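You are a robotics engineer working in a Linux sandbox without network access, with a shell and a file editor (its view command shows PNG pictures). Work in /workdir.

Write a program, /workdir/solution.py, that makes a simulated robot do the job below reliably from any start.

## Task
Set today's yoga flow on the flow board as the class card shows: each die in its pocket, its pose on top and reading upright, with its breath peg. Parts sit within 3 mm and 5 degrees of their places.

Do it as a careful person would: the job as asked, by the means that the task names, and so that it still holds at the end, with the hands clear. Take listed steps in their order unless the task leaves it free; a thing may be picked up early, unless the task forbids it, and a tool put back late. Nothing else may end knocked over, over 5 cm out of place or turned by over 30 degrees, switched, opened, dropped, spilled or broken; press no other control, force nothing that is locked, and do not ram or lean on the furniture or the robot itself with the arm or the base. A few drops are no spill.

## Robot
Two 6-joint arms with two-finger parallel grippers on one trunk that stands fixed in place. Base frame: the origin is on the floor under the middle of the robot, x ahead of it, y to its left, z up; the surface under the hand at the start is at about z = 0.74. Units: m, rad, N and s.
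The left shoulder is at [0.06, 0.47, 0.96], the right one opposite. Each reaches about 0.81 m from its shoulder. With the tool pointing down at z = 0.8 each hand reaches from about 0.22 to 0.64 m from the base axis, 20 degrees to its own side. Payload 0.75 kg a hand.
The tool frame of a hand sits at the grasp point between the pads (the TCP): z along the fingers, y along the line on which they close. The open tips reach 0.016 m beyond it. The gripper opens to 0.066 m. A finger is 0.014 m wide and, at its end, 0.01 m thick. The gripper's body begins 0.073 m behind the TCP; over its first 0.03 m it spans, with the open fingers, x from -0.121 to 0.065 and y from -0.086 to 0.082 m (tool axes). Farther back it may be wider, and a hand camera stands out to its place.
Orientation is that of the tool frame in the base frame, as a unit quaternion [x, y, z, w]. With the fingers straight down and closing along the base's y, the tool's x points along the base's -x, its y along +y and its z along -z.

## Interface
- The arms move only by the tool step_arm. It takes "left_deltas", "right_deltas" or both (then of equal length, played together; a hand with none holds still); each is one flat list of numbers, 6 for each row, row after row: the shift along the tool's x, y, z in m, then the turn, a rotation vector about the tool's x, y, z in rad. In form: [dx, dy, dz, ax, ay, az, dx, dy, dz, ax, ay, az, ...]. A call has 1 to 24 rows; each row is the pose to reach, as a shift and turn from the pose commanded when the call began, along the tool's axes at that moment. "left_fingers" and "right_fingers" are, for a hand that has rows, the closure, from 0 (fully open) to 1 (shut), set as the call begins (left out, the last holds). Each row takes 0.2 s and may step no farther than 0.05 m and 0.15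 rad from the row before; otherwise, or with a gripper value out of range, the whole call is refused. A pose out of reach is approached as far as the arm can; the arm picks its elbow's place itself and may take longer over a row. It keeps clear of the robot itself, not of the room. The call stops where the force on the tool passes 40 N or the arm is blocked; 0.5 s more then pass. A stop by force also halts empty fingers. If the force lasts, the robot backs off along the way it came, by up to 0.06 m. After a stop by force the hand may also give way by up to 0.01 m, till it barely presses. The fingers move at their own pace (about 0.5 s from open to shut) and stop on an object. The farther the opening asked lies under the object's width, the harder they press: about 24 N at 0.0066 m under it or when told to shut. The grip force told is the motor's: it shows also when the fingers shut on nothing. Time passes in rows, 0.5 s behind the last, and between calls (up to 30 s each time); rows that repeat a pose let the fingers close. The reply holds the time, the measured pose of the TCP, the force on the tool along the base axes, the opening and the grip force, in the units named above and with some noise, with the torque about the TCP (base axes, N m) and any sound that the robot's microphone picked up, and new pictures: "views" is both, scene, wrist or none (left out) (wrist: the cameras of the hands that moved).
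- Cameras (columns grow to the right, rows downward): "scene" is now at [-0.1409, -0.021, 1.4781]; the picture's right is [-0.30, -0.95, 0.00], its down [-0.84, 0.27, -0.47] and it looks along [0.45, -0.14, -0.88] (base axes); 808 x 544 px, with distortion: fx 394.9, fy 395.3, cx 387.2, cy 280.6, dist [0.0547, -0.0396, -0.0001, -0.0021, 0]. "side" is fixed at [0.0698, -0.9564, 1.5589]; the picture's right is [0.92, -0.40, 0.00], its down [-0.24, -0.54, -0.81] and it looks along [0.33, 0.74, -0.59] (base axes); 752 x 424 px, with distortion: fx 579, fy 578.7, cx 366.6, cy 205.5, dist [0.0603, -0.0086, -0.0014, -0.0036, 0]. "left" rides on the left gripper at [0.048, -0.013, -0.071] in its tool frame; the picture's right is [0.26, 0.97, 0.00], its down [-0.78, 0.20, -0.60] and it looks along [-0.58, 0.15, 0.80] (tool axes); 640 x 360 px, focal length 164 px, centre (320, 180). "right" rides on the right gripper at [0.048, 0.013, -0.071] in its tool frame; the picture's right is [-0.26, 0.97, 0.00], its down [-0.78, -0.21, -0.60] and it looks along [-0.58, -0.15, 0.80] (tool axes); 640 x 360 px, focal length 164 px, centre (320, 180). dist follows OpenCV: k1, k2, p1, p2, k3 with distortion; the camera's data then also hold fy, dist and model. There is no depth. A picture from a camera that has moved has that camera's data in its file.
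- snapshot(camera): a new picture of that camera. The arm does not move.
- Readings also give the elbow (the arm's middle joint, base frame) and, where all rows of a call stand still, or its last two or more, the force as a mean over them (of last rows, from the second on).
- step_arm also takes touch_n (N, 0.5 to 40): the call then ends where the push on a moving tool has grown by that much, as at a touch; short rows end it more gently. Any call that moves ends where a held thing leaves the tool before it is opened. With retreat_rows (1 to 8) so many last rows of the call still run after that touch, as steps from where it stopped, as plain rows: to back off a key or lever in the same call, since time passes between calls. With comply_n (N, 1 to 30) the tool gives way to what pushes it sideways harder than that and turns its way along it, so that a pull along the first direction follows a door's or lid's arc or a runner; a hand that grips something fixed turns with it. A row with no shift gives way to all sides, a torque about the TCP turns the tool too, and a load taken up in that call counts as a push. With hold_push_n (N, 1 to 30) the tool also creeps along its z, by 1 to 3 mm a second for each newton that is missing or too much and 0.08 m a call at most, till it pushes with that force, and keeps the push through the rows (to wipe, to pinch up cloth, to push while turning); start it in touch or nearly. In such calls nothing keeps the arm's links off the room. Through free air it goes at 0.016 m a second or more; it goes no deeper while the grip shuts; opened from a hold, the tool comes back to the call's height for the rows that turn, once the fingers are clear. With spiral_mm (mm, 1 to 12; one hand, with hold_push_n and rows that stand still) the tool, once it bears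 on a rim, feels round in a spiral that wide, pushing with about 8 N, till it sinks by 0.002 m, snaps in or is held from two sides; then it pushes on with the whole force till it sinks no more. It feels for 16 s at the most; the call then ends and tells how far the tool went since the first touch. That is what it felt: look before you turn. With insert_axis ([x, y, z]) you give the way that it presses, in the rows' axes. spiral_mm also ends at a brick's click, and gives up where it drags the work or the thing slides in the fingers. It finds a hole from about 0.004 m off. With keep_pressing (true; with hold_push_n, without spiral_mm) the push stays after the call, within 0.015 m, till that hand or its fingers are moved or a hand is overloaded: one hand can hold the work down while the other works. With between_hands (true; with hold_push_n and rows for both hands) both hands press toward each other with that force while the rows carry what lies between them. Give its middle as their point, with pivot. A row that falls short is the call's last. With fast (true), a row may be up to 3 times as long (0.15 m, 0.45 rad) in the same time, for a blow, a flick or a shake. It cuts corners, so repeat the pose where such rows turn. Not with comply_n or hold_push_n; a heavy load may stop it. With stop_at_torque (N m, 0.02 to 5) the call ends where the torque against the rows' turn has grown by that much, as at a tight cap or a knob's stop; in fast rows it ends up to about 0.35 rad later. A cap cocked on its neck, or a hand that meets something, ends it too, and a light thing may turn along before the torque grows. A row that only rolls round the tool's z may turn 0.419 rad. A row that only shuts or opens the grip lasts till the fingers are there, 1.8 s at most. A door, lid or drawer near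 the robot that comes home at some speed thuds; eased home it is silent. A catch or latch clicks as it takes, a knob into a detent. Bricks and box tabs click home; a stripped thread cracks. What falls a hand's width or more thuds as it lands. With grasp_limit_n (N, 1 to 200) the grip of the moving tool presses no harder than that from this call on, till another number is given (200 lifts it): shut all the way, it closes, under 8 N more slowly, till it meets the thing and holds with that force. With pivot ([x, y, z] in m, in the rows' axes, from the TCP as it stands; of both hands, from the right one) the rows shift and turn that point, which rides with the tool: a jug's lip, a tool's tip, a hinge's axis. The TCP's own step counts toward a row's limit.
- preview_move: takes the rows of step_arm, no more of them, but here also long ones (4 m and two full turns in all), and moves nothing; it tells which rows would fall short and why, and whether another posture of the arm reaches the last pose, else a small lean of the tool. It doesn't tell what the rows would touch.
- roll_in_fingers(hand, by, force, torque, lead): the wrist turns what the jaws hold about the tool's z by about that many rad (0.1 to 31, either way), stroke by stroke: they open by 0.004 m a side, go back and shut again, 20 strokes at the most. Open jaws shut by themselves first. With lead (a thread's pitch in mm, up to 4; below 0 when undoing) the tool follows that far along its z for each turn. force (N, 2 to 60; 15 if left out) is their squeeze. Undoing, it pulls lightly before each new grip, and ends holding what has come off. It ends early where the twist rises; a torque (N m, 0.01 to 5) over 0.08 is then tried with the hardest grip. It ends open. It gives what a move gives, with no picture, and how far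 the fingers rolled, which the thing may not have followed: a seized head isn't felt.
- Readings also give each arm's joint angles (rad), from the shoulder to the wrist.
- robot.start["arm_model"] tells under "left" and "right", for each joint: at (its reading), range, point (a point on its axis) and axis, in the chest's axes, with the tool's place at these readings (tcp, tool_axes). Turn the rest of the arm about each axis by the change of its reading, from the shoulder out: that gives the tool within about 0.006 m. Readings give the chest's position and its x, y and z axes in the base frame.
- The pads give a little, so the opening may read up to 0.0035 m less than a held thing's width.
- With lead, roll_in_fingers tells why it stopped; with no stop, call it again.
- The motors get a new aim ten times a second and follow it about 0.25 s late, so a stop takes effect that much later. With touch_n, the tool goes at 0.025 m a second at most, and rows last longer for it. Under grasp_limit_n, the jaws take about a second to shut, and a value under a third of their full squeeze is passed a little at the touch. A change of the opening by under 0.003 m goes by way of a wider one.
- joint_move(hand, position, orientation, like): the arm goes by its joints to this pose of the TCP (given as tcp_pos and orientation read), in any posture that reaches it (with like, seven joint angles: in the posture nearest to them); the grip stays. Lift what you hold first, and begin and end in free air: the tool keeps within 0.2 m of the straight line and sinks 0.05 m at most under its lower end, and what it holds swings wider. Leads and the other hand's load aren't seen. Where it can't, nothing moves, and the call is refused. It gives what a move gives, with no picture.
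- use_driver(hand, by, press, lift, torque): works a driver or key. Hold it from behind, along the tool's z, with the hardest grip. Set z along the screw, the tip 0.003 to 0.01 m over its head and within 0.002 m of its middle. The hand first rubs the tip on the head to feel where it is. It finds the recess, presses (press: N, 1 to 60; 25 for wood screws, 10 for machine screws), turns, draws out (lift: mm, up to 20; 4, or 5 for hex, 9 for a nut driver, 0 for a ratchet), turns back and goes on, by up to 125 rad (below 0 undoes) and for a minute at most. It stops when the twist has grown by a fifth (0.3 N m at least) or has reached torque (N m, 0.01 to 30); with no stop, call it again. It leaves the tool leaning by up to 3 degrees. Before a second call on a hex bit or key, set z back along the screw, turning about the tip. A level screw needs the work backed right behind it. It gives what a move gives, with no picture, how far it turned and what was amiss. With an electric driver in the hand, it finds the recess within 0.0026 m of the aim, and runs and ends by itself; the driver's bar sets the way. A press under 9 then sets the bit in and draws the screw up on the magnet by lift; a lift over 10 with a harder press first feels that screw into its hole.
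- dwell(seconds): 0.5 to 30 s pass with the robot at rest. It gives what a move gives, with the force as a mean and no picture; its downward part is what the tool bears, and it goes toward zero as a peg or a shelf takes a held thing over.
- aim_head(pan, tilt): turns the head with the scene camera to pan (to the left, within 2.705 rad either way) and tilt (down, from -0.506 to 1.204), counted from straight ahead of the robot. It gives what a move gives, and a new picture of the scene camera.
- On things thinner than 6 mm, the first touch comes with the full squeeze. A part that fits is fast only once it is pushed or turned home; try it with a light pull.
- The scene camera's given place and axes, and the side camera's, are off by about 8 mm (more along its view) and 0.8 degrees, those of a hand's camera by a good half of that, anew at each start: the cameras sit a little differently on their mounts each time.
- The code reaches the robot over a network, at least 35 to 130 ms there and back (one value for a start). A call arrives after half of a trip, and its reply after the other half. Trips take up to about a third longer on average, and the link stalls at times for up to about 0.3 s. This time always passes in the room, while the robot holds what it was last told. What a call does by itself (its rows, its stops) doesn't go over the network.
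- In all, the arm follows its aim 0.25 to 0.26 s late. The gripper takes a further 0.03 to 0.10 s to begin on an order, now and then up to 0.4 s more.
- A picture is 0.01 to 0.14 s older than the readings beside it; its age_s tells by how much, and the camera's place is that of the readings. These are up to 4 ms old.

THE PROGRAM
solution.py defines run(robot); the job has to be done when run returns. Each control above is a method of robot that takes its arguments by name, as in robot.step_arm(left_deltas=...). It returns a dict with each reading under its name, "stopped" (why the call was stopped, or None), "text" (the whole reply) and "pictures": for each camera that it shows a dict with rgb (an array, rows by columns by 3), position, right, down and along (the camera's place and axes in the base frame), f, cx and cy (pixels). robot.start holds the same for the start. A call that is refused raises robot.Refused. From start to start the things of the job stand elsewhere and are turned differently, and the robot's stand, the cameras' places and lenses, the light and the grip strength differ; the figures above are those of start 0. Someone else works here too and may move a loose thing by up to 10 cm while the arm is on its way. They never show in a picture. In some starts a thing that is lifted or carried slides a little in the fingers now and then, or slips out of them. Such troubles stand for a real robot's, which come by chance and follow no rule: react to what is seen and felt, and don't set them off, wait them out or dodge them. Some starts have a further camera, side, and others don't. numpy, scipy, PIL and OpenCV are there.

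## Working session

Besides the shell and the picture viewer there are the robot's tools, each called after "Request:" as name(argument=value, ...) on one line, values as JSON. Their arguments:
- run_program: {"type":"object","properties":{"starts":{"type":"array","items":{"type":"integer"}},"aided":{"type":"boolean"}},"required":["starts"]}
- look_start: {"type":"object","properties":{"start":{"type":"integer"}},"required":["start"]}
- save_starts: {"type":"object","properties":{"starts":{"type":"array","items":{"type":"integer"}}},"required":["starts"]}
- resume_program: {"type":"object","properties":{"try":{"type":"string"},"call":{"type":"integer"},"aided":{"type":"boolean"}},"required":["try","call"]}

Start 0 reads:
t: 0.0
left_tcp_pos: [0.2786, 0.0786, 1.0615]
left_orientation: [0.002, 1.0, 0.01, -0.005]
left_force: [-0.2, 0.0, 0.1]
left_moment: [0.02, -0.02, -0.01]
left_width: 0.0663
left_gripper_force: 0.1
left_joint angles: [1.061, 0.337, 0.0, 1.108, 0.0, 1.721, 1.056]
left_elbow: [0.1351, 0.3334, 1.2231]
right_tcp_pos: [0.2685, -0.1065, 1.066]
right_orientation: [-0.003, 1.0, -0.01, -0.005]
right_force: [0.5, 0.4, -0.2]
right_moment: [-0.03, 0.0, -0.01]
right_width: 0.0659
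right_gripper_force: 0.1
right_joint angles: [1.049, 0.223, 0.0, 1.258, 0.0, 1.681, 1.044]
right_elbow: [0.124, -0.3632, 1.238]
chest position: [0.0001, -0.0, 0.9601]
chest axes: [[1.0, 0.0, 0.0], [0.0, 1.0, 0.0], [0.0, 0.0, 1.0]]
head pan, tilt: [-0.307, 1.08]
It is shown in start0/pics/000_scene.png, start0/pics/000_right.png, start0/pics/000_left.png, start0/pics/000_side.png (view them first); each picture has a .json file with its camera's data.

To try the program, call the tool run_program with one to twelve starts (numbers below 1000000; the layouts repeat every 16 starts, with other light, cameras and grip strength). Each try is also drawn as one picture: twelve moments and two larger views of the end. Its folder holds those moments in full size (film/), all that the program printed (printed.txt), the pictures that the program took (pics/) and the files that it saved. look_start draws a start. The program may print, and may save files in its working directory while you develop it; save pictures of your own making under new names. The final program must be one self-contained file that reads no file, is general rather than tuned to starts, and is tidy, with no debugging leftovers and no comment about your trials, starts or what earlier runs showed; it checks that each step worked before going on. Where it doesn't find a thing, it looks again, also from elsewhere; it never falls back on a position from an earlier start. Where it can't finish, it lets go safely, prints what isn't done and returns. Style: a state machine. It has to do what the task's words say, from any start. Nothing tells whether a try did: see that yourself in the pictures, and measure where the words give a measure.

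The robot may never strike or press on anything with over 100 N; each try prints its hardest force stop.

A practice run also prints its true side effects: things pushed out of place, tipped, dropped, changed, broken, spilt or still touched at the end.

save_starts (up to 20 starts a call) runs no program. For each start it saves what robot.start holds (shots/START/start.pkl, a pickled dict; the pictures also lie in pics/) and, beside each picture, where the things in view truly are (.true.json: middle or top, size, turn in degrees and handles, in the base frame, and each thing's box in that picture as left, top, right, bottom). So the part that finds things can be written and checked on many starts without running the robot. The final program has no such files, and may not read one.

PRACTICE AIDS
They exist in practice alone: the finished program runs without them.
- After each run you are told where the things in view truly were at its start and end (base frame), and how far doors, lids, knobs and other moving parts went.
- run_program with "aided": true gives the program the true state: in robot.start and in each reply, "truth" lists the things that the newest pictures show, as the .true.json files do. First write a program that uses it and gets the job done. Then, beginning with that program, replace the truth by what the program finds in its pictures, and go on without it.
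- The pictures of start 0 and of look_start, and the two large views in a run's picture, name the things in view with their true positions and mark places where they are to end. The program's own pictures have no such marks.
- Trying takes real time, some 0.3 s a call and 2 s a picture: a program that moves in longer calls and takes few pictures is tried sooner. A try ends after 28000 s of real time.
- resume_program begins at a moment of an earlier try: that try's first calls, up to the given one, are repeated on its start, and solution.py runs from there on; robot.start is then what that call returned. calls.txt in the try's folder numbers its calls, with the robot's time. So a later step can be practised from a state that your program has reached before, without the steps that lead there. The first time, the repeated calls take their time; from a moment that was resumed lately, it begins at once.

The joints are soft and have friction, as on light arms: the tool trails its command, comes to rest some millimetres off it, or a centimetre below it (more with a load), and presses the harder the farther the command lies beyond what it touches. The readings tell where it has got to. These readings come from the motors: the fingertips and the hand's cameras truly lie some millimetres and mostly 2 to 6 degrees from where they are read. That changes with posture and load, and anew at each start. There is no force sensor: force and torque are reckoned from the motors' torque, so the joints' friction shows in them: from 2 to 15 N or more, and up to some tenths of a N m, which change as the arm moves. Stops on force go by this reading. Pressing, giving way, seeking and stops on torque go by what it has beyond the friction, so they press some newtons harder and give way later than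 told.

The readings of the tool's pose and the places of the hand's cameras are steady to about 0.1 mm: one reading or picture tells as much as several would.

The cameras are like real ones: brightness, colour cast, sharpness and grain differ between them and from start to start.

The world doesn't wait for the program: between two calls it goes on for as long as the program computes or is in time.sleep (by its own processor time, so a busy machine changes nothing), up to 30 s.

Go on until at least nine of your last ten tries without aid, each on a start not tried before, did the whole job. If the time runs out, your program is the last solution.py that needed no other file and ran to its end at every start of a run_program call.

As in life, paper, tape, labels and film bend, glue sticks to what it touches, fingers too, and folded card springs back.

```bash
cd /workdir; ls -laR . | head -50; cat start0/pics/*.json | head -200; nproc; free -g; python3 -c "import cv2, scipy, numpy; print(cv2.__version__, scipy.__version__, numpy.__version__)"
```

```text
.:
total 16
drwxr-xr-x  4 agent agent 4096 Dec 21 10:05 .
drwxr-xr-x 22 root  root  4096 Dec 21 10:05 ..
drwxr-xr-x  2 agent agent 4096 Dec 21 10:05 pics
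drwxr-xr-x  3 agent agent 4096 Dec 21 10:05 start0

./pics:
total 8
drwxr-xr-x 2 agent agent 4096 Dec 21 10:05 .
drwxr-xr-x 4 agent agent 4096 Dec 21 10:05 ..

./start0:
total 12
drwxr-xr-x 3 agent agent 4096 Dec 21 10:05 .
drwxr-xr-x 4 agent agent 4096 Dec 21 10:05 ..
drwxr-xr-x 2 agent agent 4096 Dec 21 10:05 pics

./start0/pics:
total 1632
drwxr-xr-x 2 agent agent   4096 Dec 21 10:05 .
drwxr-xr-x 3 agent agent   4096 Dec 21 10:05 ..
-rw-r--r-- 1 agent agent    197 Jan  1  1970 000_left.json
-rw-r--r-- 1 agent agent 311950 Jan  1  1970 000_left.png
-rw-r--r-- 1 agent agent    200 Jan  1  1970 000_right.json
-rw-r--r-- 1 agent agent 335205 Jan  1  1970 000_right.png
-rw-r--r-- 1 agent agent    279 Jan  1  1970 000_scene.json
-rw-r--r-- 1 agent agent 570386 Jan  1  1970 000_scene.png
-rw-r--r-- 1 agent agent    278 Jan  1  1970 000_side.json
-rw-r--r-- 1 agent agent 419948 Jan  1  1970 000_side.png
{"position": [0.2322, 0.0636, 1.133], "right": [-0.2522, 0.9674, 0.0211], "down": [0.7836, 0.1913, 0.5909], "along": [0.5677, 0.1655, -0.8065], "f": 163.5, "cx": 320.0, "cy": 180.0, "age_s": 0.017}{"position": [0.2197, -0.0914, 1.137], "right": [0.2502, 0.9679, -0.0219], "down": [0.7837, -0.1892, 0.5916], "along": [0.5686, -0.1652, -0.8059], "f": 163.5, "cx": 320.0, "cy": 180.0, "age_s": 0.035}{"position": [-0.1409, -0.021, 1.4781], "right": [-0.3021, -0.9533, 0.0], "down": [-0.8412, 0.2666, -0.4704], "along": [0.4484, -0.1421, -0.8824], "f": 394.9, "cx": 387.2, "cy": 280.6, "fy": 395.3, "dist": [0.0547, -0.0396, -0.0001, -0.0021, 0], "model": "radial", "age_s": 0.04}{"position": [0.0698, -0.9564, 1.5589], "right": [0.9153, -0.4027, 0.0], "down": [-0.2368, -0.5382, -0.8088], "along": [0.3257, 0.7404, -0.588], "f": 579.0, "cx": 366.6, "cy": 205.5, "fy": 578.7, "dist": [0.0603,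 -0.0086, -0.0014, -0.0036, 0], "model": "radial", "age_s": 0.044}2
               total        used        free      shared  buff/cache   available
Mem:               3           0           3           0           0           3
Swap:              0           0           0
4.12.0 1.16.1 2.3.5
```

View /workdir/start0/pics/000_scene.png

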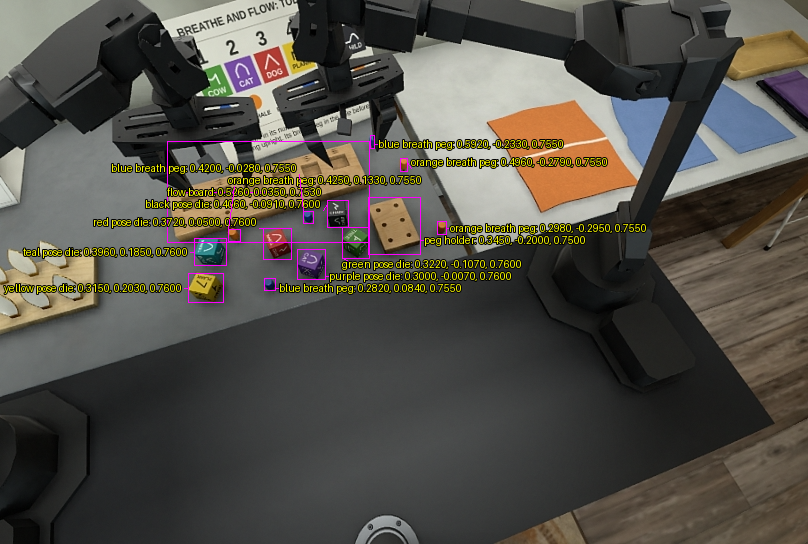

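View /workdir/start0/pics/000_right.png

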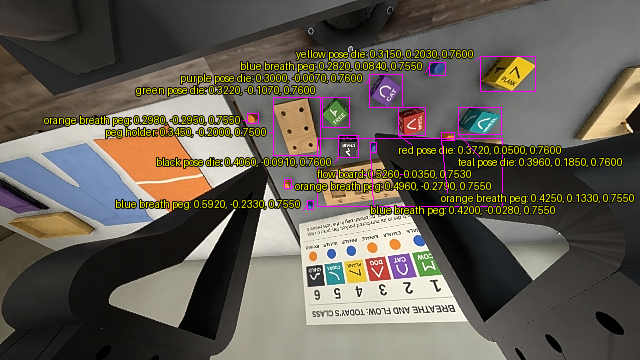

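View /workdir/start0/pics/000_left.png

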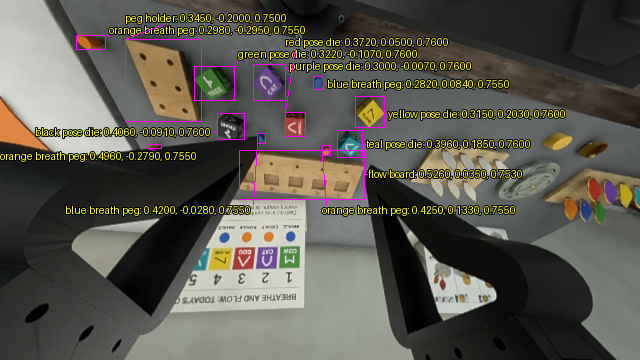

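View /workdir/start0/pics/000_side.png

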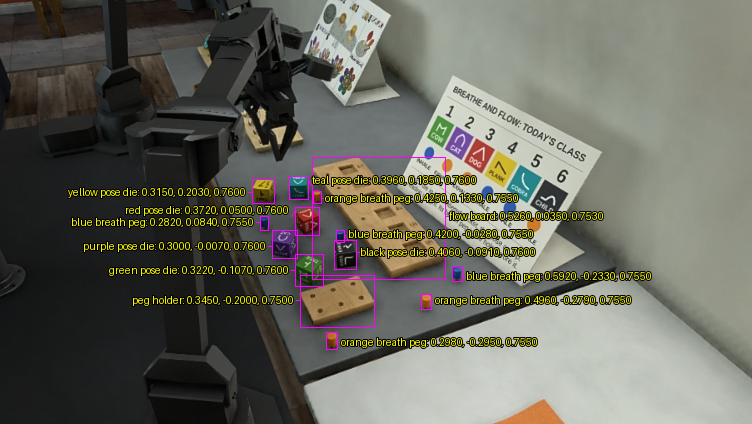

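Request:
save_starts(starts=[0,1,2,3,4,5,6,7,8,9,10,11,12,13,14,15])

```text
shots/0: start.pkl, pics/000_scene.true.json, pics/000_right.true.json, pics/000_left.true.json, pics/000_side.true.json
shots/1: start.pkl, pics/000_scene.true.json, pics/000_right.true.json, pics/000_left.true.json, pics/000_side.true.json
shots/2: start.pkl, pics/000_scene.true.json, pics/000_right.true.json, pics/000_left.true.json, pics/000_side.true.json
shots/3: start.pkl, pics/000_scene.true.json, pics/000_right.true.json, pics/000_left.true.json, pics/000_side.true.json
shots/4: start.pkl, pics/000_scene.true.json, pics/000_right.true.json, pics/000_left.true.json, pics/000_side.true.json
shots/5: start.pkl, pics/000_scene.true.json, pics/000_right.true.json, pics/000_left.true.json, pics/000_side.true.json
shots/6: start.pkl, pics/000_scene.true.json, pics/000_right.true.json, pics/000_left.true.json, pics/000_side.true.json
shots/7: start.pkl, pics/000_scene.true.json, pics/000_right.true.json, pics/000_left.true.json, pics/000_side.true.json
shots/8: start.pkl, pics/000_scene.true.json, pics/000_right.true.json, pics/000_left.true.json, pics/000_side.true.json
shots/9: start.pkl, pics/000_scene.true.json, pics/000_right.true.json, pics/000_left.true.json, pics/000_side.true.json
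shots/10: start.pkl, pics/000_scene.true.json, pics/000_right.true.json, pics/000_left.true.json, pics/000_side.true.json
shots/11: start.pkl, pics/000_scene.true.json, pics/000_right.true.json, pics/000_left.true.json, pics/000_side.true.json
shots/12: start.pkl, pics/000_scene.true.json, pics/000_right.true.json, pics/000_left.true.json, pics/000_side.true.json
shots/13: start.pkl, pics/000_scene.true.json, pics/000_right.true.json, pics/000_left.true.json, pics/000_side.true.json
shots/14: start.pkl, pics/000_scene.true.json, pics/000_right.true.json, pics/000_left.true.json, pics/000_side.true.json
shots/15: start.pkl, pics/000_scene.true.json, pics/000_right.true.json, pics/000_left.true.json, pics/000_side.true.json
```

```bash
cd /workdir; ls -la shots/0 shots/0/pics; cat shots/0/pics/000_scene.true.json; echo; python3 -c "
import pickle
d=pickle.load(open('shots/0/start.pkl','rb'))
for k,v in d.items():
    if k=='pictures':
        for c,p in v.items(): print(c,{a:(b.shape if a=='rgb' else b) for a,b in p.items()})
    else: print(k,repr(v))
"
```

```text
shots/0:
total 3592
drwxr-xr-x  3 agent agent    4096 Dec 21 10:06 .
drwxr-xr-x 18 agent agent    4096 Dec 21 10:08 ..
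drwxr-xr-x  2 agent agent    4096 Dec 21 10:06 pics
-rw-r--r--  1 agent agent 3662914 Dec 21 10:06 start.pkl

shots/0/pics:
total 1620
drwxr-xr-x 2 agent agent   4096 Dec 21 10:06 .
drwxr-xr-x 3 agent agent   4096 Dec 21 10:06 ..
-rw-r--r-- 1 agent agent    197 Jan  1  1970 000_left.json
-rw-r--r-- 1 agent agent 299851 Jan  1  1970 000_left.png
-rw-r--r-- 1 agent agent   2411 Jan  1  1970 000_left.true.json
-rw-r--r-- 1 agent agent    200 Jan  1  1970 000_right.json
-rw-r--r-- 1 agent agent 324697 Jan  1  1970 000_right.png
-rw-r--r-- 1 agent agent   2442 Jan  1  1970 000_right.true.json
-rw-r--r-- 1 agent agent    279 Jan  1  1970 000_scene.json
-rw-r--r-- 1 agent agent 567038 Jan  1  1970 000_scene.png
-rw-r--r-- 1 agent agent   2449 Jan  1  1970 000_scene.true.json
-rw-r--r-- 1 agent agent    278 Jan  1  1970 000_side.json
-rw-r--r-- 1 agent agent 414369 Jan  1  1970 000_side.png
-rw-r--r-- 1 agent agent   2449 Jan  1  1970 000_side.true.json
{"time_s": 0.0, "things": [{"name": "flow board", "centre": [0.526, 0.035, 0.753], "size": [0.43, 0.13, 0.026], "yaw": -88.0, "tilt": 0, "foot_top_z": [0.74, 0.766], "box": [167, 141, 369, 242]}, {"name": "green pose die", "centre": [0.322, -0.107, 0.76], "size": [0.04, 0.04, 0.04], "yaw": -56.0, "tilt": 90, "foot_top_z": [0.74, 0.78], "box": [342, 227, 369, 258]}, {"name": "purple pose die", "centre": [0.3, -0.007, 0.76], "size": [0.04, 0.04, 0.04], "yaw": 141.0, "tilt": 0, "foot_top_z": [0.74, 0.78], "box": [297, 249, 325, 279]}, {"name": "red pose die", "centre": [0.372, 0.05, 0.76], "size": [0.04, 0.04, 0.04], "yaw": -172.0, "tilt": 90, "foot_top_z": [0.74, 0.78], "box": [263, 228, 291, 259]}, {"name": "yellow pose die", "centre": [0.315, 0.203, 0.76], "size": [0.04, 0.04, 0.04], "yaw": 59.0, "tilt": 0, "foot_top_z": [0.74, 0.78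], "box": [188, 273, 223, 302]}, {"name": "teal pose die", "centre": [0.396, 0.185, 0.76], "size": [0.04, 0.04, 0.04], "yaw": -21.0, "tilt": 90, "foot_top_z": [0.74, 0.78], "box": [194, 238, 226, 265]}, {"name": "black pose die", "centre": [0.406, -0.091, 0.76], "size": [0.04, 0.04, 0.04], "yaw": -14.0, "tilt": 90, "foot_top_z": [0.74, 0.78], "box": [327, 200, 348, 227]}, {"name": "blue breath peg", "centre": [0.282, 0.084, 0.755], "size": [0.018, 0.018, 0.031], "yaw": 177.0, "tilt": 0, "foot_top_z": [0.74, 0.771], "box": [264, 278, 275, 290]}, {"name": "orange breath peg", "centre": [0.496, -0.279, 0.755], "size": [0.018, 0.018, 0.031], "yaw": 26.0, "tilt": 0, "foot_top_z": [0.74, 0.771], "box": [400, 158, 407, 171]}, {"name": "orange breath peg", "centre": [0.425, 0.133, 0.755], "size": [0.018, 0.018, 0.031], "yaw": -14.0, "tilt": 0, "foot_top_z": [0.74, 0.771], "box": [228, 229, 240, 241]}, {"name": "blue breath peg", "centre": [0.592, -0.233, 0.755], "size": [0.018, 0.018, 0.031], "yaw": 12.0, "tilt": 0, "foot_top_z": [0.74, 0.771], "box": [370, 135, 374, 148]}, {"name": "blue breath peg", "centre": [0.42, -0.028, 0.755], "size": [0.018, 0.018, 0.031], "yaw": -143.0, "tilt": 0, "foot_top_z": [0.74, 0.771], "box": [303, 211, 313, 223]}, {"name": "orange breath peg", "centre": [0.298, -0.295, 0.755], "size": [0.018, 0.018, 0.031], "yaw": 177.0, "tilt": 0, "foot_top_z": [0.74, 0.771], "box": [437, 221, 446, 234]}, {"name": "peg holder", "centre": [0.345, -0.2, 0.75], "size": [0.08, 0.124, 0.02], "yaw": -90.0, "tilt": 0, "foot_top_z": [0.74, 0.76], "box": [368, 197, 420, 254]}]}
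stopped None
text 't: 0.0\nleft_tcp_pos: [0.2786, 0.0786, 1.0615]\nleft_orientation: [0.002, 1.0, 0.01, -0.005]\nleft_force: [-0.2, 0.0, 0.1]\nleft_moment: [0.02, -0.02, -0.01]\nleft_width: 0.0663\nleft_gripper_force: 0.1\nleft_joint angles: [1.061, 0.337, 0.0, 1.108, 0.0, 1.721, 1.056]\nleft_elbow: [0.1351, 0.3334, 1.2231]\nright_tcp_pos: [0.2685, -0.1065, 1.066]\nright_orientation: [-0.003, 1.0, -0.01, -0.005]\nright_force: [0.5, 0.4, -0.2]\nright_moment: [-0.03, 0.0, -0.01]\nright_width: 0.0659\nright_gripper_force: 0.1\nright_joint angles: [1.049, 0.223, 0.0, 1.258, 0.0, 1.681, 1.044]\nright_elbow: [0.124, -0.3632, 1.238]\nchest position: [0.0001, -0.0, 0.9601]\nchest axes: [[1.0, 0.0, 0.0], [0.0, 1.0, 0.0], [0.0, 0.0, 1.0]]\nhead pan, tilt: [-0.307, 1.08]'
t 0.0
left_tcp_pos [0.2786, 0.0786, 1.0615]
left_orientation [0.002, 1.0, 0.01, -0.005]
left_force [-0.2, 0.0, 0.1]
left_moment [0.02, -0.02, -0.01]
left_width 0.0663
left_gripper_force 0.1
left_joint angles [1.061, 0.337, 0.0, 1.108, 0.0, 1.721, 1.056]
left_elbow [0.1351, 0.3334, 1.2231]
right_tcp_pos [0.2685, -0.1065, 1.066]
right_orientation [-0.003, 1.0, -0.01, -0.005]
right_force [0.5, 0.4, -0.2]
right_moment [-0.03, 0.0, -0.01]
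right_width 0.0659
right_gripper_force 0.1
right_joint angles [1.049, 0.223, 0.0, 1.258, 0.0, 1.681, 1.044]
right_elbow [0.124, -0.3632, 1.238]
chest position [0.0001, -0.0, 0.9601]
chest axes [[1.0, 0.0, 0.0], [0.0, 1.0, 0.0], [0.0, 0.0, 1.0]]
head pan, tilt [-0.307, 1.08]
scene {'position': array([-0.1409, -0.021 ,  1.4781]), 'right': array([-0.3021, -0.9533,  0.    ]), 'down': array([-0.8412,  0.2666, -0.4704]), 'along': array([ 0.4484, -0.1421, -0.8824]), 'f': 394.9, 'cx': 387.2, 'cy': 280.6, 'fy': 395.3, 'dist': array([ 0.0547, -0.0396, -0.0001, -0.0021,  0.    ]), 'model': 'radial', 'age_s': 0.04, 'rgb': (544, 808, 3)}
right {'position': array([ 0.2197, -0.0914,  1.137 ]), 'right': array([ 0.2502,  0.9679, -0.0219]), 'down': array([ 0.7837, -0.1892,  0.5916]), 'along': array([ 0.5686, -0.1652, -0.8059]), 'f': 163.5, 'cx': 320.0, 'cy': 180.0, 'age_s': 0.035, 'rgb': (360, 640, 3)}
left {'position': array([0.2322, 0.0636, 1.133 ]), 'right': array([-0.2522,  0.9674,  0.0211]), 'down': array([0.7836, 0.1913, 0.5909]), 'along': array([ 0.5677,  0.1655, -0.8065]), 'f': 163.5, 'cx': 320.0, 'cy': 180.0, 'age_s': 0.017, 'rgb': (360, 640, 3)}
side {'position': array([ 0.0698, -0.9564,  1.5589]), 'right': array([ 0.9153, -0.4027,  0.    ]), 'down': array([-0.2368, -0.5382, -0.8088]), 'along': array([ 0.3257,  0.7404, -0.588 ]), 'f': 579.0, 'cx': 366.6, 'cy': 205.5, 'fy': 578.7, 'dist': array([ 0.0603, -0.0086, -0.0014, -0.0036,  0.    ]), 'model': 'radial', 'age_s': 0.044, 'rgb': (424, 752, 3)}
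arm_model {'left': {'at': [1.06133, 0.33685, 0.0, 1.10776, 0.00087, 1.7202, 1.05662], 'range': [[-3.05433, 3.05433], [-1.81514, 1.22173], [0.0, 0.0], [0.03491, 3.10669], [-3.05433, 3.05433], [-1.8326, 2.19911], [-3.05433, 3.05433]], 'point': [[0.06, 0.47, -0.0481], [0.06, 0.47, 0.0], [0.06, 0.47, 0.0], [0.1358, 0.3344, 0.2635], [0.2325, 0.1611, 0.2886], [0.2809, 0.0745, 0.3012], [0.2796, 0.0766, 0.1965]], 'axis': [[0.0, 0.0, -1.0], [0.873, 0.4876, 0.0], [0.0, 0.0, 0.0], [0.873, 0.4876, 0.0], [-0.4838, 0.8661, -0.1259], [0.8731, 0.4876, -0.0008], [0.012, -0.0198, 0.9997]], 'slides': [False, False, False, False, False, False, False], 'tcp': [0.2786, 0.0785, 0.1015], 'tool_axes': [[-0.9999, 0.004, 0.0113], [0.0042, 0.9998, 0.0198], [-0.0112, 0.0198, -0.9997]]}, 'right': {'at': [1.04964, 0.22375, 0.0, 1.25856, 0.0007, 1.6811, 1.04301], 'range': [[-3.05433, 3.05433], [-1.81514, 1.22173], [0.0, 0.0], [0.03491, 3.10669], [-3.05433, 3.05433], [-1.8326, 2.19911], [-3.05433, 3.05433]], 'point': [[0.06, -0.47, -0.048], [0.06, -0.47, 0.0], [0.06, -0.47, 0.0], [0.122, -0.3619, 0.2793], [0.2212, -0.1891, 0.297], [0.2708, -0.1028, 0.3058], [0.2696, -0.1047, 0.2011]], 'axis': [[0.0, 0.0, 1.0], [-0.8673, 0.4978, 0.0], [0.0, 0.0, 0.0], [-0.8673, 0.4978, 0.0], [0.4959, 0.8639, 0.0884], [-0.8673, 0.4978, 0.0007], [-0.0114, -0.0185, -0.9998]], 'slides': [False, False, False, False, False, False, False], 'tcp': [0.2686, -0.1064, 0.1061], 'tool_axes': [[-0.9999, -0.0059, 0.0107], [-0.0061, 0.9998, -0.0184], [-0.0106, -0.0185, -0.9998]]}}
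```

View /workdir/shots/0/pics/000_side.png

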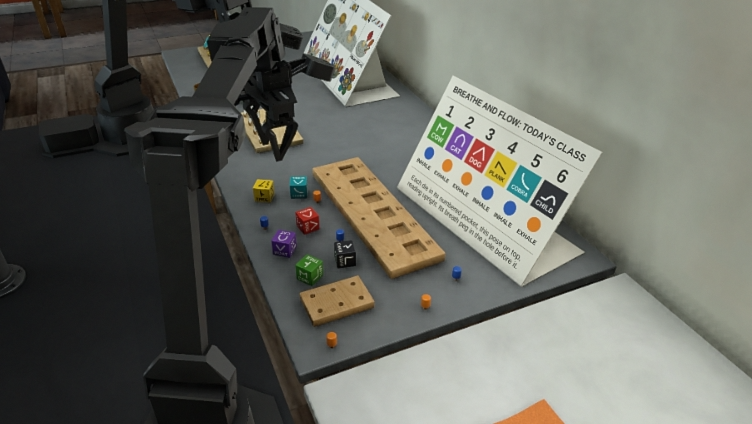

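```bash
cd /workdir; mkdir -p v; cat > mont.py <<'E'
import cv2,sys,numpy as np
def mont(ims,cols,out,scale=1):
    h=max(i.shape[0] for i in ims);w=max(i.shape[1] for i in ims)
    rows=(len(ims)+cols-1)//cols
    M=np.zeros((rows*h,cols*w,3),np.uint8)
    for k,i in enumerate(ims):
        M[k//cols*h:k//cols*h+i.shape[0],k%cols*w:k%cols*w+i.shape[1]]=i
    if scale!=1: M=cv2.resize(M,None,fx=scale,fy=scale,interpolation=cv2.INTER_CUBIC if scale>1 else cv2.INTER_AREA)
    cv2.imwrite(out,M)
E
python3 -c "
from mont import *
for g in range(4):
    mont([cv2.imread(f'shots/{s}/pics/000_side.png') for s in range(4*g,4*g+4)],2,f'v/side{g}.png')
    mont([cv2.imread(f'shots/{s}/pics/000_scene.png') for s in range(4*g,4*g+4)],2,f'v/scene{g}.png')
import json,pickle
for s in range(16):
    d=pickle.load(open(f'shots/{s}/start.pkl','rb'))
    print(s,list(d['pictures']),d['left_tcp_pos'],d['right_tcp_pos'],d['head pan, tilt'],d['chest position'],d['pictures']['scene']['rgb'].shape,d['pictures']['scene']['f'],d['pictures']['left']['f'],d['pictures']['right']['f'],d['pictures']['scene']['position'])
    for t in json.load(open(f'shots/{s}/pics/000_scene.true.json'))['things']: print('   ',t['name'],t['centre'],t['size'],t['yaw'],t['tilt'])
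"
```

```text
0 ['scene', 'right', 'left', 'side'] [0.2786, 0.0786, 1.0615] [0.2685, -0.1065, 1.066] [-0.307, 1.08] [0.0001, -0.0, 0.9601] (544, 808, 3) 394.9 163.5 163.5 [-0.1409 -0.021   1.4781]
    flow board [0.526, 0.035, 0.753] [0.43, 0.13, 0.026] -88.0 0
    green pose die [0.322, -0.107, 0.76] [0.04, 0.04, 0.04] -56.0 90
    purple pose die [0.3, -0.007, 0.76] [0.04, 0.04, 0.04] 141.0 0
    red pose die [0.372, 0.05, 0.76] [0.04, 0.04, 0.04] -172.0 90
    yellow pose die [0.315, 0.203, 0.76] [0.04, 0.04, 0.04] 59.0 0
    teal pose die [0.396, 0.185, 0.76] [0.04, 0.04, 0.04] -21.0 90
    black pose die [0.406, -0.091, 0.76] [0.04, 0.04, 0.04] -14.0 90
    blue breath peg [0.282, 0.084, 0.755] [0.018, 0.018, 0.031] 177.0 0
    orange breath peg [0.496, -0.279, 0.755] [0.018, 0.018, 0.031] 26.0 0
    orange breath peg [0.425, 0.133, 0.755] [0.018, 0.018, 0.031] -14.0 0
    blue breath peg [0.592, -0.233, 0.755] [0.018, 0.018, 0.031] 12.0 0
    blue breath peg [0.42, -0.028, 0.755] [0.018, 0.018, 0.031] -143.0 0
    orange breath peg [0.298, -0.295, 0.755] [0.018, 0.018, 0.031] 177.0 0
    peg holder [0.345, -0.2, 0.75] [0.08, 0.124, 0.02] -90.0 0
1 ['scene', 'right', 'left', 'side'] [0.4468, 0.3537, 1.0131] [0.2824, -0.0589, 1.0689] [-0.037, 0.892] [-0.0001, 0.0, 0.96] (544, 808, 3) 401.5 163.5 163.5 [-0.1244 -0.003   1.4925]
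    flow board [0.585, 0.192, 0.753] [0.43, 0.13, 0.026] -84.0 0
    green pose die [0.389, 0.059, 0.76] [0.04, 0.04, 0.04] -87.0 90
    purple pose die [0.356, 0.176, 0.76] [0.04, 0.04, 0.04] -154.0 0
    red pose die [0.434, 0.147, 0.76] [0.04, 0.04, 0.04] -158.0 90
    yellow pose die [0.425, 0.366, 0.76] [0.04, 0.04, 0.04] 151.0 0
    teal pose die [0.402, 0.253, 0.76] [0.04, 0.04, 0.04] -5.0 90
    black pose die [0.447, 0.08, 0.76] [0.04, 0.04, 0.04] 0.0 90
    blue breath peg [0.305, 0.011, 0.755] [0.018, 0.018, 0.031] -102.0 0
    orange breath peg [0.384, -0.119, 0.755] [0.018, 0.018, 0.031] 39.0 0
    orange breath peg [0.633, -0.098, 0.755] [0.018, 0.018, 0.031] 64.0 0
    blue breath peg [0.544, -0.131, 0.755] [0.018, 0.018, 0.031] 96.0 0
    blue breath peg [0.45, 0.029, 0.755] [0.018, 0.018, 0.031] -23.0 0
    orange breath peg [0.336, 0.07, 0.755] [0.018, 0.018, 0.031] -110.0 0
    white petal [0.43, 0.589, 0.784] [0.036, 0.021, 0.077] -90.0 2
    peg holder [0.395, -0.05, 0.75] [0.08, 0.124, 0.02] -90.0 0
    white petal [0.515, 0.617, 0.784] [0.036, 0.021, 0.077] -90.0 2
2 ['scene', 'right', 'left', 'side'] [0.3346, 0.1132, 1.0218] [0.3239, -0.1407, 1.0438] [-0.024, 0.768] [0.0, 0.0, 0.9602] (544, 808, 3) 402.1 163.5 163.5 [-0.1174 -0.0021  1.5032]
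    flow board [0.578, 0.035, 0.753] [0.43, 0.13, 0.026] -88.0 0
    green pose die [0.364, -0.008, 0.76] [0.04, 0.04, 0.04] -67.0 90
    purple pose die [0.342, 0.267, 0.76] [0.04, 0.04, 0.04] -160.0 0
    red pose die [0.385, 0.063, 0.76] [0.04, 0.04, 0.04] -155.0 90
    yellow pose die [0.461, 0.266, 0.76] [0.04, 0.04, 0.04] -68.0 0
    teal pose die [0.321, 0.185, 0.76] [0.04, 0.04, 0.04] -18.0 90
    black pose die [0.436, -0.028, 0.76] [0.04, 0.04, 0.04] 0.0 90
    blue breath peg [0.523, -0.22, 0.755] [0.018, 0.018, 0.031] -67.0 0
    orange breath peg [0.46, -0.217, 0.755] [0.018, 0.018, 0.031] 128.0 0
    orange breath peg [0.312, 0.13, 0.755] [0.018, 0.018, 0.031] -125.0 0
    blue breath peg [0.42, -0.081, 0.755] [0.018, 0.018, 0.031] -9.0 0
    blue breath peg [0.469, 0.13, 0.755] [0.018, 0.018, 0.031] -69.0 0
    orange breath peg [0.349, -0.225, 0.755] [0.018, 0.018, 0.031] 7.0 0
    peg holder [0.395, -0.15, 0.75] [0.08, 0.124, 0.02] -90.0 0
3 ['scene', 'right', 'left', 'side'] [0.3522, 0.2257, 1.0326] [0.3229, -0.1441, 1.0212] [0.396, 0.75] [-0.0001, 0.0, 0.96] (544, 808, 3) 371.7 163.5 163.5 [-0.1235  0.0349  1.5048]
    flow board [0.581, 0.088, 0.753] [0.43, 0.13, 0.026] -92.0 0
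    green pose die [0.376, 0.001, 0.76] [0.04, 0.04, 0.04] -119.0 90
    purple pose die [0.426, 0.274, 0.76] [0.04, 0.04, 0.04] -83.0 0
    red pose die [0.468, 0.138, 0.76] [0.04, 0.04, 0.04] 179.0 90
    yellow pose die [0.39, 0.349, 0.76] [0.04, 0.04, 0.04] -14.0 0
    teal pose die [0.331, 0.195, 0.76] [0.04, 0.04, 0.04] 8.0 90
    black pose die [0.388, 0.08, 0.76] [0.04, 0.04, 0.04] 29.0 90
    blue breath peg [0.374, -0.182, 0.755] [0.018, 0.018, 0.031] -31.0 0
    orange breath peg [0.296, 0.245, 0.755] [0.018, 0.018, 0.031] -164.0 0
    orange breath peg [0.319, -0.001, 0.755] [0.018, 0.018, 0.031] -118.0 0
    blue breath peg [0.364, 0.138, 0.755] [0.018, 0.018, 0.031] -114.0 0
    blue breath peg [0.317, 0.14, 0.755] [0.018, 0.018, 0.031] -165.0 0
    orange breath peg [0.543, -0.183, 0.755] [0.018, 0.018, 0.031] -160.0 0
    peg holder [0.395, -0.1, 0.75] [0.08, 0.124, 0.02] -90.0 0
    white petal [0.43, 0.539, 0.784] [0.036, 0.021, 0.077] -90.0 2
4 ['scene', 'right', 'left', 'side'] [0.4172, 0.2943, 1.0263] [0.2835, -0.0513, 1.0836] [0.024, 0.742] [0.0001, -0.0, 0.9599] (544, 808, 3) 373.1 163.5 163.5 [-0.1161  0.0023  1.5055]
    flow board [0.614, 0.211, 0.753] [0.43, 0.13, 0.026] 93.0 0
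    green pose die [0.378, 0.05, 0.76] [0.04, 0.04, 0.04] -58.0 90
    purple pose die [0.361, 0.361, 0.76] [0.04, 0.04, 0.04] -171.0 0
    red pose die [0.434, 0.194, 0.76] [0.04, 0.04, 0.04] 169.0 90
    yellow pose die [0.45, 0.281, 0.76] [0.04, 0.04, 0.04] 47.0 0
    teal pose die [0.465, 0.358, 0.76] [0.04, 0.04, 0.04] 9.0 90
    black pose die [0.489, 0.037, 0.76] [0.04, 0.04, 0.04] 0.0 90
    blue breath peg [0.499, -0.087, 0.755] [0.018, 0.018, 0.031] -171.0 0
    orange breath peg [0.332, -0.121, 0.755] [0.018, 0.018, 0.031] -180.0 0
    orange breath peg [0.311, 0.004, 0.755] [0.018, 0.018, 0.031] 76.0 0
    blue breath peg [0.496, -0.131, 0.755] [0.018, 0.018, 0.031] -50.0 0
    blue breath peg [0.562, -0.077, 0.755] [0.018, 0.018, 0.031] -72.0 0
    orange breath peg [0.494, 0.205, 0.755] [0.018, 0.018, 0.031] -7.0 0
    peg holder [0.395, -0.05, 0.75] [0.08, 0.124, 0.02] -90.0 0
    white petal [0.43, 0.589, 0.784] [0.036, 0.021, 0.077] -90.0 2
    white petal [0.515, 0.617, 0.784] [0.036, 0.021, 0.077] -90.0 2
5 ['scene', 'right', 'left', 'side'] [0.3306, 0.1266, 1.0543] [0.3982, -0.1947, 0.9803] [-0.19, 1.096] [-0.0001, 0.0001, 0.9599] (544, 808, 3) 383.8 163.5 163.5 [-0.1401 -0.0129  1.477 ]
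    flow board [0.538, -0.067, 0.753] [0.43, 0.13, 0.026] 98.0 0
    green pose die [0.326, -0.091, 0.76] [0.04, 0.04, 0.04] -85.0 90
    purple pose die [0.472, 0.225, 0.76] [0.04, 0.04, 0.04] -72.0 0
    red pose die [0.377, 0.091, 0.76] [0.04, 0.04, 0.04] 166.0 90
    yellow pose die [0.397, 0.183, 0.76] [0.04, 0.04, 0.04] 67.0 0
    teal pose die [0.284, 0.156, 0.76] [0.04, 0.04, 0.04] 14.0 90
    black pose die [0.37, -0.028, 0.76] [0.04, 0.04, 0.04] 0.0 90
    blue breath peg [0.295, 0.087, 0.755] [0.018, 0.018, 0.031] 11.0 0
    orange breath peg [0.34, -0.295, 0.755] [0.018, 0.018, 0.031] 1.0 0
    orange breath peg [0.41, -0.107, 0.755] [0.018, 0.018, 0.031] -45.0 0
    blue breath peg [0.264, -0.088, 0.755] [0.018, 0.018, 0.031] 17.0 0
    blue breath peg [0.302, -0.279, 0.755] [0.018, 0.018, 0.031] 41.0 0
    orange breath peg [0.301, -0.042, 0.755] [0.018, 0.018, 0.031] -174.0 0
    peg holder [0.345, -0.2, 0.75] [0.08, 0.124, 0.02] -90.0 0
    white petal [0.38, 0.439, 0.784] [0.036, 0.021, 0.077] -90.0 2
6 ['scene', 'right', 'left', 'side'] [0.3391, 0.2452, 1.0722] [0.2761, -0.0824, 1.0493] [0.454, 0.824] [-0.0001, 0.0001, 0.9601] (544, 808, 3) 377.2 163.5 163.5 [-0.1291  0.038   1.4984]
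    flow board [0.529, 0.206, 0.753] [0.43, 0.13, 0.026] -86.0 0
    green pose die [0.34, 0.009, 0.76] [0.04, 0.04, 0.04] -89.0 90
    purple pose die [0.365, 0.369, 0.76] [0.04, 0.04, 0.04] 170.0 0
    red pose die [0.402, 0.112, 0.76] [0.04, 0.04, 0.04] -167.0 90
    yellow pose die [0.279, 0.304, 0.76] [0.04, 0.04, 0.04] -161.0 0
    teal pose die [0.287, 0.184, 0.76] [0.04, 0.04, 0.04] -7.0 90
    black pose die [0.4, 0.049, 0.76] [0.04, 0.04, 0.04] 7.0 90
    blue breath peg [0.342, 0.06, 0.755] [0.018, 0.018, 0.031] 151.0 0
    orange breath peg [0.302, 0.125, 0.755] [0.018, 0.018, 0.031] 41.0 0
    orange breath peg [0.394, -0.159, 0.749] [0.018, 0.018, 0.031] -35.0 90
    blue breath peg [0.372, 0.168, 0.755] [0.018, 0.018, 0.031] -177.0 0
    blue breath peg [0.289, 0.032, 0.755] [0.018, 0.018, 0.031] -168.0 0
    orange breath peg [0.445, -0.045, 0.755] [0.018, 0.018, 0.031] -116.0 0
    peg holder [0.459, -0.134, 0.75] [0.08, 0.124, 0.02] -124.0 0
    white petal [0.38, 0.539, 0.784] [0.036, 0.021, 0.077] -90.0 2
    white petal [0.465, 0.567, 0.784] [0.036, 0.021, 0.077] -90.0 2
7 ['scene', 'right', 'left', 'side'] [0.4159, 0.2888, 0.9865] [0.3443, -0.0735, 1.0246] [0.131, 0.84] [-0.0, 0.0, 0.9599] (544, 808, 3) 397.8 163.5 163.5 [-0.1221  0.0112  1.497 ]
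    flow board [0.549, 0.079, 0.753] [0.43, 0.13, 0.026] -95.0 0
    green pose die [0.314, 0.002, 0.76] [0.04, 0.04, 0.04] -101.0 90
    purple pose die [0.394, 0.262, 0.76] [0.04, 0.04, 0.04] 94.0 0
    red pose die [0.361, 0.128, 0.76] [0.04, 0.04, 0.04] 176.0 90
    yellow pose die [0.303, 0.376, 0.76] [0.04, 0.04, 0.04] 49.0 0
    teal pose die [0.303, 0.22, 0.76] [0.04, 0.04, 0.04] -25.0 90
    black pose die [0.422, 0.098, 0.76] [0.04, 0.04, 0.04] 21.0 90
    blue breath peg [0.438, -0.125, 0.755] [0.018, 0.018, 0.031] -7.0 0
    orange breath peg [0.383, -0.158, 0.749] [0.018, 0.018, 0.031] -180.0 90
    orange breath peg [0.415, 0.045, 0.755] [0.018, 0.018, 0.031] 174.0 0
    blue breath peg [0.269, -0.175, 0.755] [0.018, 0.018, 0.031] 58.0 0
    blue breath peg [0.308, -0.169, 0.755] [0.018, 0.018, 0.031] -165.0 0
    orange breath peg [0.255, -0.127, 0.755] [0.018, 0.018, 0.031] -131.0 0
    peg holder [0.345, -0.1, 0.75] [0.08, 0.124, 0.02] -90.0 0
    white petal [0.38, 0.539, 0.784] [0.036, 0.021, 0.077] -90.0 2
    white petal [0.465, 0.567, 0.784] [0.036, 0.021, 0.077] -90.0 2
8 ['scene', 'right', 'left', 'side'] [0.3618, 0.2093, 1.0256] [0.3899, -0.1463, 0.9765] [0.091, 0.852] [0.0001, -0.0001, 0.9599] (544, 808, 3) 374.9 163.5 163.5 [-0.1223  0.0077  1.4959]
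    flow board [0.567, 0.135, 0.753] [0.43, 0.13, 0.026] -95.0 0
    green pose die [0.316, -0.001, 0.76] [0.04, 0.04, 0.04] -101.0 90
    purple pose die [0.421, 0.354, 0.76] [0.04, 0.04, 0.04] -40.0 0
    red pose die [0.389, 0.105, 0.76] [0.04, 0.04, 0.04] 178.0 90
    yellow pose die [0.393, 0.253, 0.76] [0.04, 0.04, 0.04] 57.0 0
    teal pose die [0.321, 0.199, 0.76] [0.04, 0.04, 0.04] -41.0 90
    black pose die [0.397, 0.037, 0.76] [0.04, 0.04, 0.04] 36.0 90
    blue breath peg [0.363, -0.197, 0.755] [0.018, 0.018, 0.031] 150.0 0
    orange breath peg [0.314, -0.175, 0.755] [0.018, 0.018, 0.031] -3.0 0
    orange breath peg [0.265, 0.021, 0.755] [0.018, 0.018, 0.031] -164.0 0
    blue breath peg [0.296, 0.097, 0.755] [0.018, 0.018, 0.031] 151.0 0
    blue breath peg [0.337, 0.069, 0.755] [0.018, 0.018, 0.031] 38.0 0
    orange breath peg [0.455, -0.099, 0.755] [0.018, 0.018, 0.031] -30.0 0
    peg holder [0.345, -0.1, 0.75] [0.08, 0.124, 0.02] -90.0 0
    white petal [0.38, 0.539, 0.784] [0.036, 0.021, 0.077] -90.0 2
    white petal [0.465, 0.567, 0.784] [0.036, 0.021, 0.077] -90.0 2
9 ['scene', 'right', 'left', 'side'] [0.3085, 0.1727, 1.0722] [0.2768, -0.0824, 1.0687] [0.272, 0.869] [0.0001, -0.0001, 0.96] (544, 808, 3) 419.5 163.5 163.5 [-0.1261  0.0226  1.4945]
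    flow board [0.575, 0.169, 0.753] [0.43, 0.13, 0.026] -96.0 0
    green pose die [0.34, 0.07, 0.76] [0.04, 0.04, 0.04] -84.0 90
    purple pose die [0.322, 0.429, 0.76] [0.04, 0.04, 0.04] -71.0 0
    red pose die [0.421, 0.17, 0.76] [0.04, 0.04, 0.04] -157.0 90
    yellow pose die [0.328, 0.166, 0.76] [0.04, 0.04, 0.04] -47.0 0
    teal pose die [0.339, 0.298, 0.76] [0.04, 0.04, 0.04] 22.0 90
    black pose die [0.417, 0.064, 0.76] [0.04, 0.04, 0.04] -20.0 90
    blue breath peg [0.298, -0.092, 0.755] [0.018, 0.018, 0.031] 97.0 0
    orange breath peg [0.354, 0.02, 0.755] [0.018, 0.018, 0.031] 134.0 0
    orange breath peg [0.482, -0.128, 0.755] [0.018, 0.018, 0.031] -139.0 0
    blue breath peg [0.384, -0.148, 0.755] [0.018, 0.018, 0.031] -159.0 0
    blue breath peg [0.367, -0.125, 0.749] [0.018, 0.018, 0.031] 0.0 90
    orange breath peg [0.297, 0.017, 0.755] [0.018, 0.018, 0.031] -29.0 0
    peg holder [0.395, -0.05, 0.75] [0.08, 0.124, 0.02] -90.0 0
10 ['scene', 'right', 'left', 'side'] [0.3278, 0.1321, 1.0486] [0.2653, -0.115, 1.0723] [-0.117, 1.108] [0.0002, 0.0, 0.9599] (544, 808, 3) 365.7 163.5 163.5 [-0.1344 -0.0086  1.4643]
    flow board [0.586, 0.095, 0.753] [0.43, 0.13, 0.026] -95.0 0
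    green pose die [0.369, -0.015, 0.76] [0.04, 0.04, 0.04] -95.0 90
    purple pose die [0.32, 0.076, 0.76] [0.04, 0.04, 0.04] 11.0 0
    red pose die [0.397, 0.062, 0.76] [0.04, 0.04, 0.04] -148.0 90
    yellow pose die [0.391, 0.295, 0.76] [0.04, 0.04, 0.04] -74.0 0
    teal pose die [0.333, 0.187, 0.76] [0.04, 0.04, 0.04] -29.0 90
    black pose die [0.433, -0.013, 0.76] [0.04, 0.04, 0.04] -25.0 90
    blue breath peg [0.465, -0.236, 0.755] [0.018, 0.018, 0.031] 170.0 0
    orange breath peg [0.434, 0.154, 0.755] [0.018, 0.018, 0.031] -21.0 0
    orange breath peg [0.356, -0.19, 0.749] [0.018, 0.018, 0.031] -180.0 90
    blue breath peg [0.451, 0.053, 0.755] [0.018, 0.018, 0.031] -167.0 0
    blue breath peg [0.316, -0.067, 0.755] [0.018, 0.018, 0.031] 16.0 0
    orange breath peg [0.381, 0.133, 0.755] [0.018, 0.018, 0.031] 19.0 0
    peg holder [0.409, -0.119, 0.75] [0.08, 0.124, 0.02] -90.0 0
11 ['scene', 'right', 'left', 'side'] [0.4021, 0.3546, 0.9784] [0.3465, -0.061, 0.9902] [0.471, 1.031] [0.0001, 0.0001, 0.9601] (544, 808, 3) 414.3 163.5 163.5 [-0.1419  0.0331  1.4817]
    flow board [0.582, 0.132, 0.753] [0.43, 0.13, 0.026] -95.0 0
    green pose die [0.381, 0.095, 0.76] [0.04, 0.04, 0.04] -73.0 90
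    purple pose die [0.457, 0.321, 0.76] [0.04, 0.04, 0.04] 178.0 0
    red pose die [0.398, 0.175, 0.76] [0.04, 0.04, 0.04] -170.0 90
    yellow pose die [0.355, 0.356, 0.76] [0.04, 0.04, 0.04] 144.0 0
    teal pose die [0.403, 0.25, 0.76] [0.04, 0.04, 0.04] -36.0 90
    black pose die [0.463, 0.076, 0.76] [0.04, 0.04, 0.04] 3.0 90
    blue breath peg [0.399, 0.023, 0.755] [0.018, 0.018, 0.031] 82.0 0
    orange breath peg [0.338, 0.297, 0.755] [0.018, 0.018, 0.031] -100.0 0
    orange breath peg [0.343, 0.021, 0.755] [0.018, 0.018, 0.031] 116.0 0
    blue breath peg [0.543, -0.125, 0.755] [0.018, 0.018, 0.031] -10.0 0
    blue breath peg [0.451, 0.025, 0.755] [0.018, 0.018, 0.031] 171.0 0
    orange breath peg [0.322, 0.123, 0.755] [0.018, 0.018, 0.031] -157.0 0
    peg holder [0.395, -0.05, 0.75] [0.08, 0.124, 0.02] -90.0 0
    white petal [0.43, 0.589, 0.784] [0.036, 0.021, 0.077] -90.0 2
    white petal [0.515, 0.617, 0.784] [0.036, 0.021, 0.077] -90.0 2
12 ['scene', 'right', 'left', 'side'] [0.4002, 0.332, 0.9879] [0.3469, -0.0568, 1.0028] [-0.035, 0.944] [-0.0, 0.0001, 0.9598] (544, 808, 3) 364.5 163.5 163.5 [-0.1279 -0.0028  1.4883]
    flow board [0.597, 0.189, 0.753] [0.43, 0.13, 0.026] -88.0 0
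    green pose die [0.329, 0.068, 0.76] [0.04, 0.04, 0.04] -57.0 90
    purple pose die [0.401, 0.426, 0.76] [0.04, 0.04, 0.04] -158.0 0
    red pose die [0.468, 0.137, 0.76] [0.04, 0.04, 0.04] 178.0 90
    yellow pose die [0.48, 0.326, 0.76] [0.04, 0.04, 0.04] -23.0 0
    teal pose die [0.396, 0.226, 0.76] [0.04, 0.04, 0.04] -28.0 90
    black pose die [0.406, 0.105, 0.76] [0.04, 0.04, 0.04] 0.0 90
    blue breath peg [0.506, -0.104, 0.755] [0.018, 0.018, 0.031] 69.0 0
    orange breath peg [0.45, -0.135, 0.755] [0.018, 0.018, 0.031] 0.0 0
    orange breath peg [0.402, -0.135, 0.755] [0.018, 0.018, 0.031] -115.0 0
    blue breath peg [0.493, 0.0, 0.755] [0.018, 0.018, 0.031] 162.0 0
    blue breath peg [0.467, 0.073, 0.755] [0.018, 0.018, 0.031] -107.0 0
    orange breath peg [0.329, 0.236, 0.755] [0.018, 0.018, 0.031] -153.0 0
    peg holder [0.395, -0.05, 0.75] [0.08, 0.124, 0.02] -90.0 0
    white petal [0.43, 0.589, 0.784] [0.036, 0.021, 0.077] -90.0 2
    white petal [0.515, 0.617, 0.784] [0.036, 0.021, 0.077] -90.0 2
13 ['scene', 'right', 'left', 'side'] [0.3494, 0.2798, 1.0533] [0.284, -0.0487, 1.0759] [0.403, 0.747] [-0.0, 0.0001, 0.9599] (544, 808, 3) 366.0 163.5 163.5 [-0.1235  0.0356  1.5051]
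    flow board [0.587, 0.199, 0.753] [0.43, 0.13, 0.026] -80.0 0
    green pose die [0.333, 0.191, 0.76] [0.04, 0.04, 0.04] -88.0 90
    purple pose die [0.369, 0.364, 0.76] [0.04, 0.04, 0.04] -45.0 0
    red pose die [0.423, 0.205, 0.76] [0.04, 0.04, 0.04] -145.0 90
    yellow pose die [0.428, 0.284, 0.76] [0.04, 0.04, 0.04] -62.0 0
    teal pose die [0.322, 0.266, 0.76] [0.04, 0.04, 0.04] -9.0 90
    black pose die [0.44, 0.108, 0.76] [0.04, 0.04, 0.04] -7.0 90
    blue breath peg [0.44, 0.033, 0.755] [0.018, 0.018, 0.031] 92.0 0
    orange breath peg [0.516, -0.052, 0.755] [0.018, 0.018, 0.031] 178.0 0
    orange breath peg [0.307, 0.104, 0.755] [0.018, 0.018, 0.031] 94.0 0
    blue breath peg [0.371, 0.046, 0.755] [0.018, 0.018, 0.031] -30.0 0
    blue breath peg [0.638, -0.059, 0.755] [0.018, 0.018, 0.031] 105.0 0
    orange breath peg [0.384, -0.128, 0.755] [0.018, 0.018, 0.031] -131.0 0
    peg holder [0.395, -0.05, 0.75] [0.08, 0.124, 0.02] -90.0 0
    white petal [0.43, 0.589, 0.784] [0.036, 0.021, 0.077] -90.0 2
14 ['scene', 'right', 'left', 'side'] [0.327, 0.1335, 1.0565] [0.374, -0.1853, 0.9967] [-0.236, 0.812] [-0.0001, -0.0, 0.9601] (544, 808, 3) 388.7 163.5 163.5 [-0.1222 -0.0204  1.4993]
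    flow board [0.515, 0.01, 0.753] [0.43, 0.13, 0.026] -90.0 0
    green pose die [0.321, -0.076, 0.76] [0.04, 0.04, 0.04] -109.0 90
    purple pose die [0.285, 0.013, 0.76] [0.04, 0.04, 0.04] -97.0 0
    red pose die [0.348, 0.04, 0.76] [0.04, 0.04, 0.04] -161.0 90
    yellow pose die [0.367, 0.174, 0.76] [0.04, 0.04, 0.04] -87.0 0
    teal pose die [0.296, 0.149, 0.76] [0.04, 0.04, 0.04] -1.0 90
    black pose die [0.397, -0.084, 0.76] [0.04, 0.04, 0.04] -26.0 90
    blue breath peg [0.505, -0.263, 0.755] [0.018, 0.018, 0.031] 134.0 0
    orange breath peg [0.315, -0.15, 0.755] [0.018, 0.018, 0.031] 47.0 0
    orange breath peg [0.414, 0.059, 0.755] [0.018, 0.018, 0.031] -97.0 0
    blue breath peg [0.331, -0.278, 0.755] [0.018, 0.018, 0.031] -110.0 0
    blue breath peg [0.263, -0.09, 0.755] [0.018, 0.018, 0.031] 54.0 0
    orange breath peg [0.625, 0.092, 0.755] [0.018, 0.018, 0.031] 174.0 0
    peg holder [0.345, -0.2, 0.75] [0.08, 0.124, 0.02] -90.0 0
    white petal [0.379, 0.439, 0.784] [0.036, 0.021, 0.077] -90.0 2
    white petal [0.464, 0.467, 0.784] [0.036, 0.021, 0.077] -90.0 2
15 ['scene', 'right', 'left', 'side'] [0.3281, 0.2606, 1.0865] [0.34, -0.0911, 1.0181] [0.115, 0.958] [0.0002, 0.0001, 0.96] (544, 808, 3) 409.7 163.5 163.5 [-0.1293  0.0089  1.4872]
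    flow board [0.59, 0.123, 0.753] [0.43, 0.13, 0.026] -92.0 0
    green pose die [0.348, 0.11, 0.76] [0.04, 0.04, 0.04] -69.0 90
    purple pose die [0.514, 0.383, 0.76] [0.04, 0.04, 0.04] -172.0 0
    red pose die [0.458, 0.218, 0.76] [0.04, 0.04, 0.04] -164.0 90
    yellow pose die [0.466, 0.321, 0.76] [0.04, 0.04, 0.04] -164.0 0
    teal pose die [0.34, 0.291, 0.76] [0.04, 0.04, 0.04] -33.0 90
    black pose die [0.445, 0.078, 0.76] [0.04, 0.04, 0.04] 7.0 90
    blue breath peg [0.305, 0.046, 0.755] [0.018, 0.018, 0.031] -121.0 0
    orange breath peg [0.407, -0.15, 0.755] [0.018, 0.018, 0.031] -37.0 0
    orange breath peg [0.403, 0.163, 0.755] [0.018, 0.018, 0.031] 157.0 0
    blue breath peg [0.316, -0.084, 0.755] [0.018, 0.018, 0.031] -68.0 0
    blue breath peg [0.344, -0.138, 0.755] [0.018, 0.018, 0.031] -135.0 0
    orange breath peg [0.468, -0.127, 0.755] [0.018, 0.018, 0.031] 94.0 0
    peg holder [0.395, -0.05, 0.75] [0.08, 0.124, 0.02] -90.0 0
```

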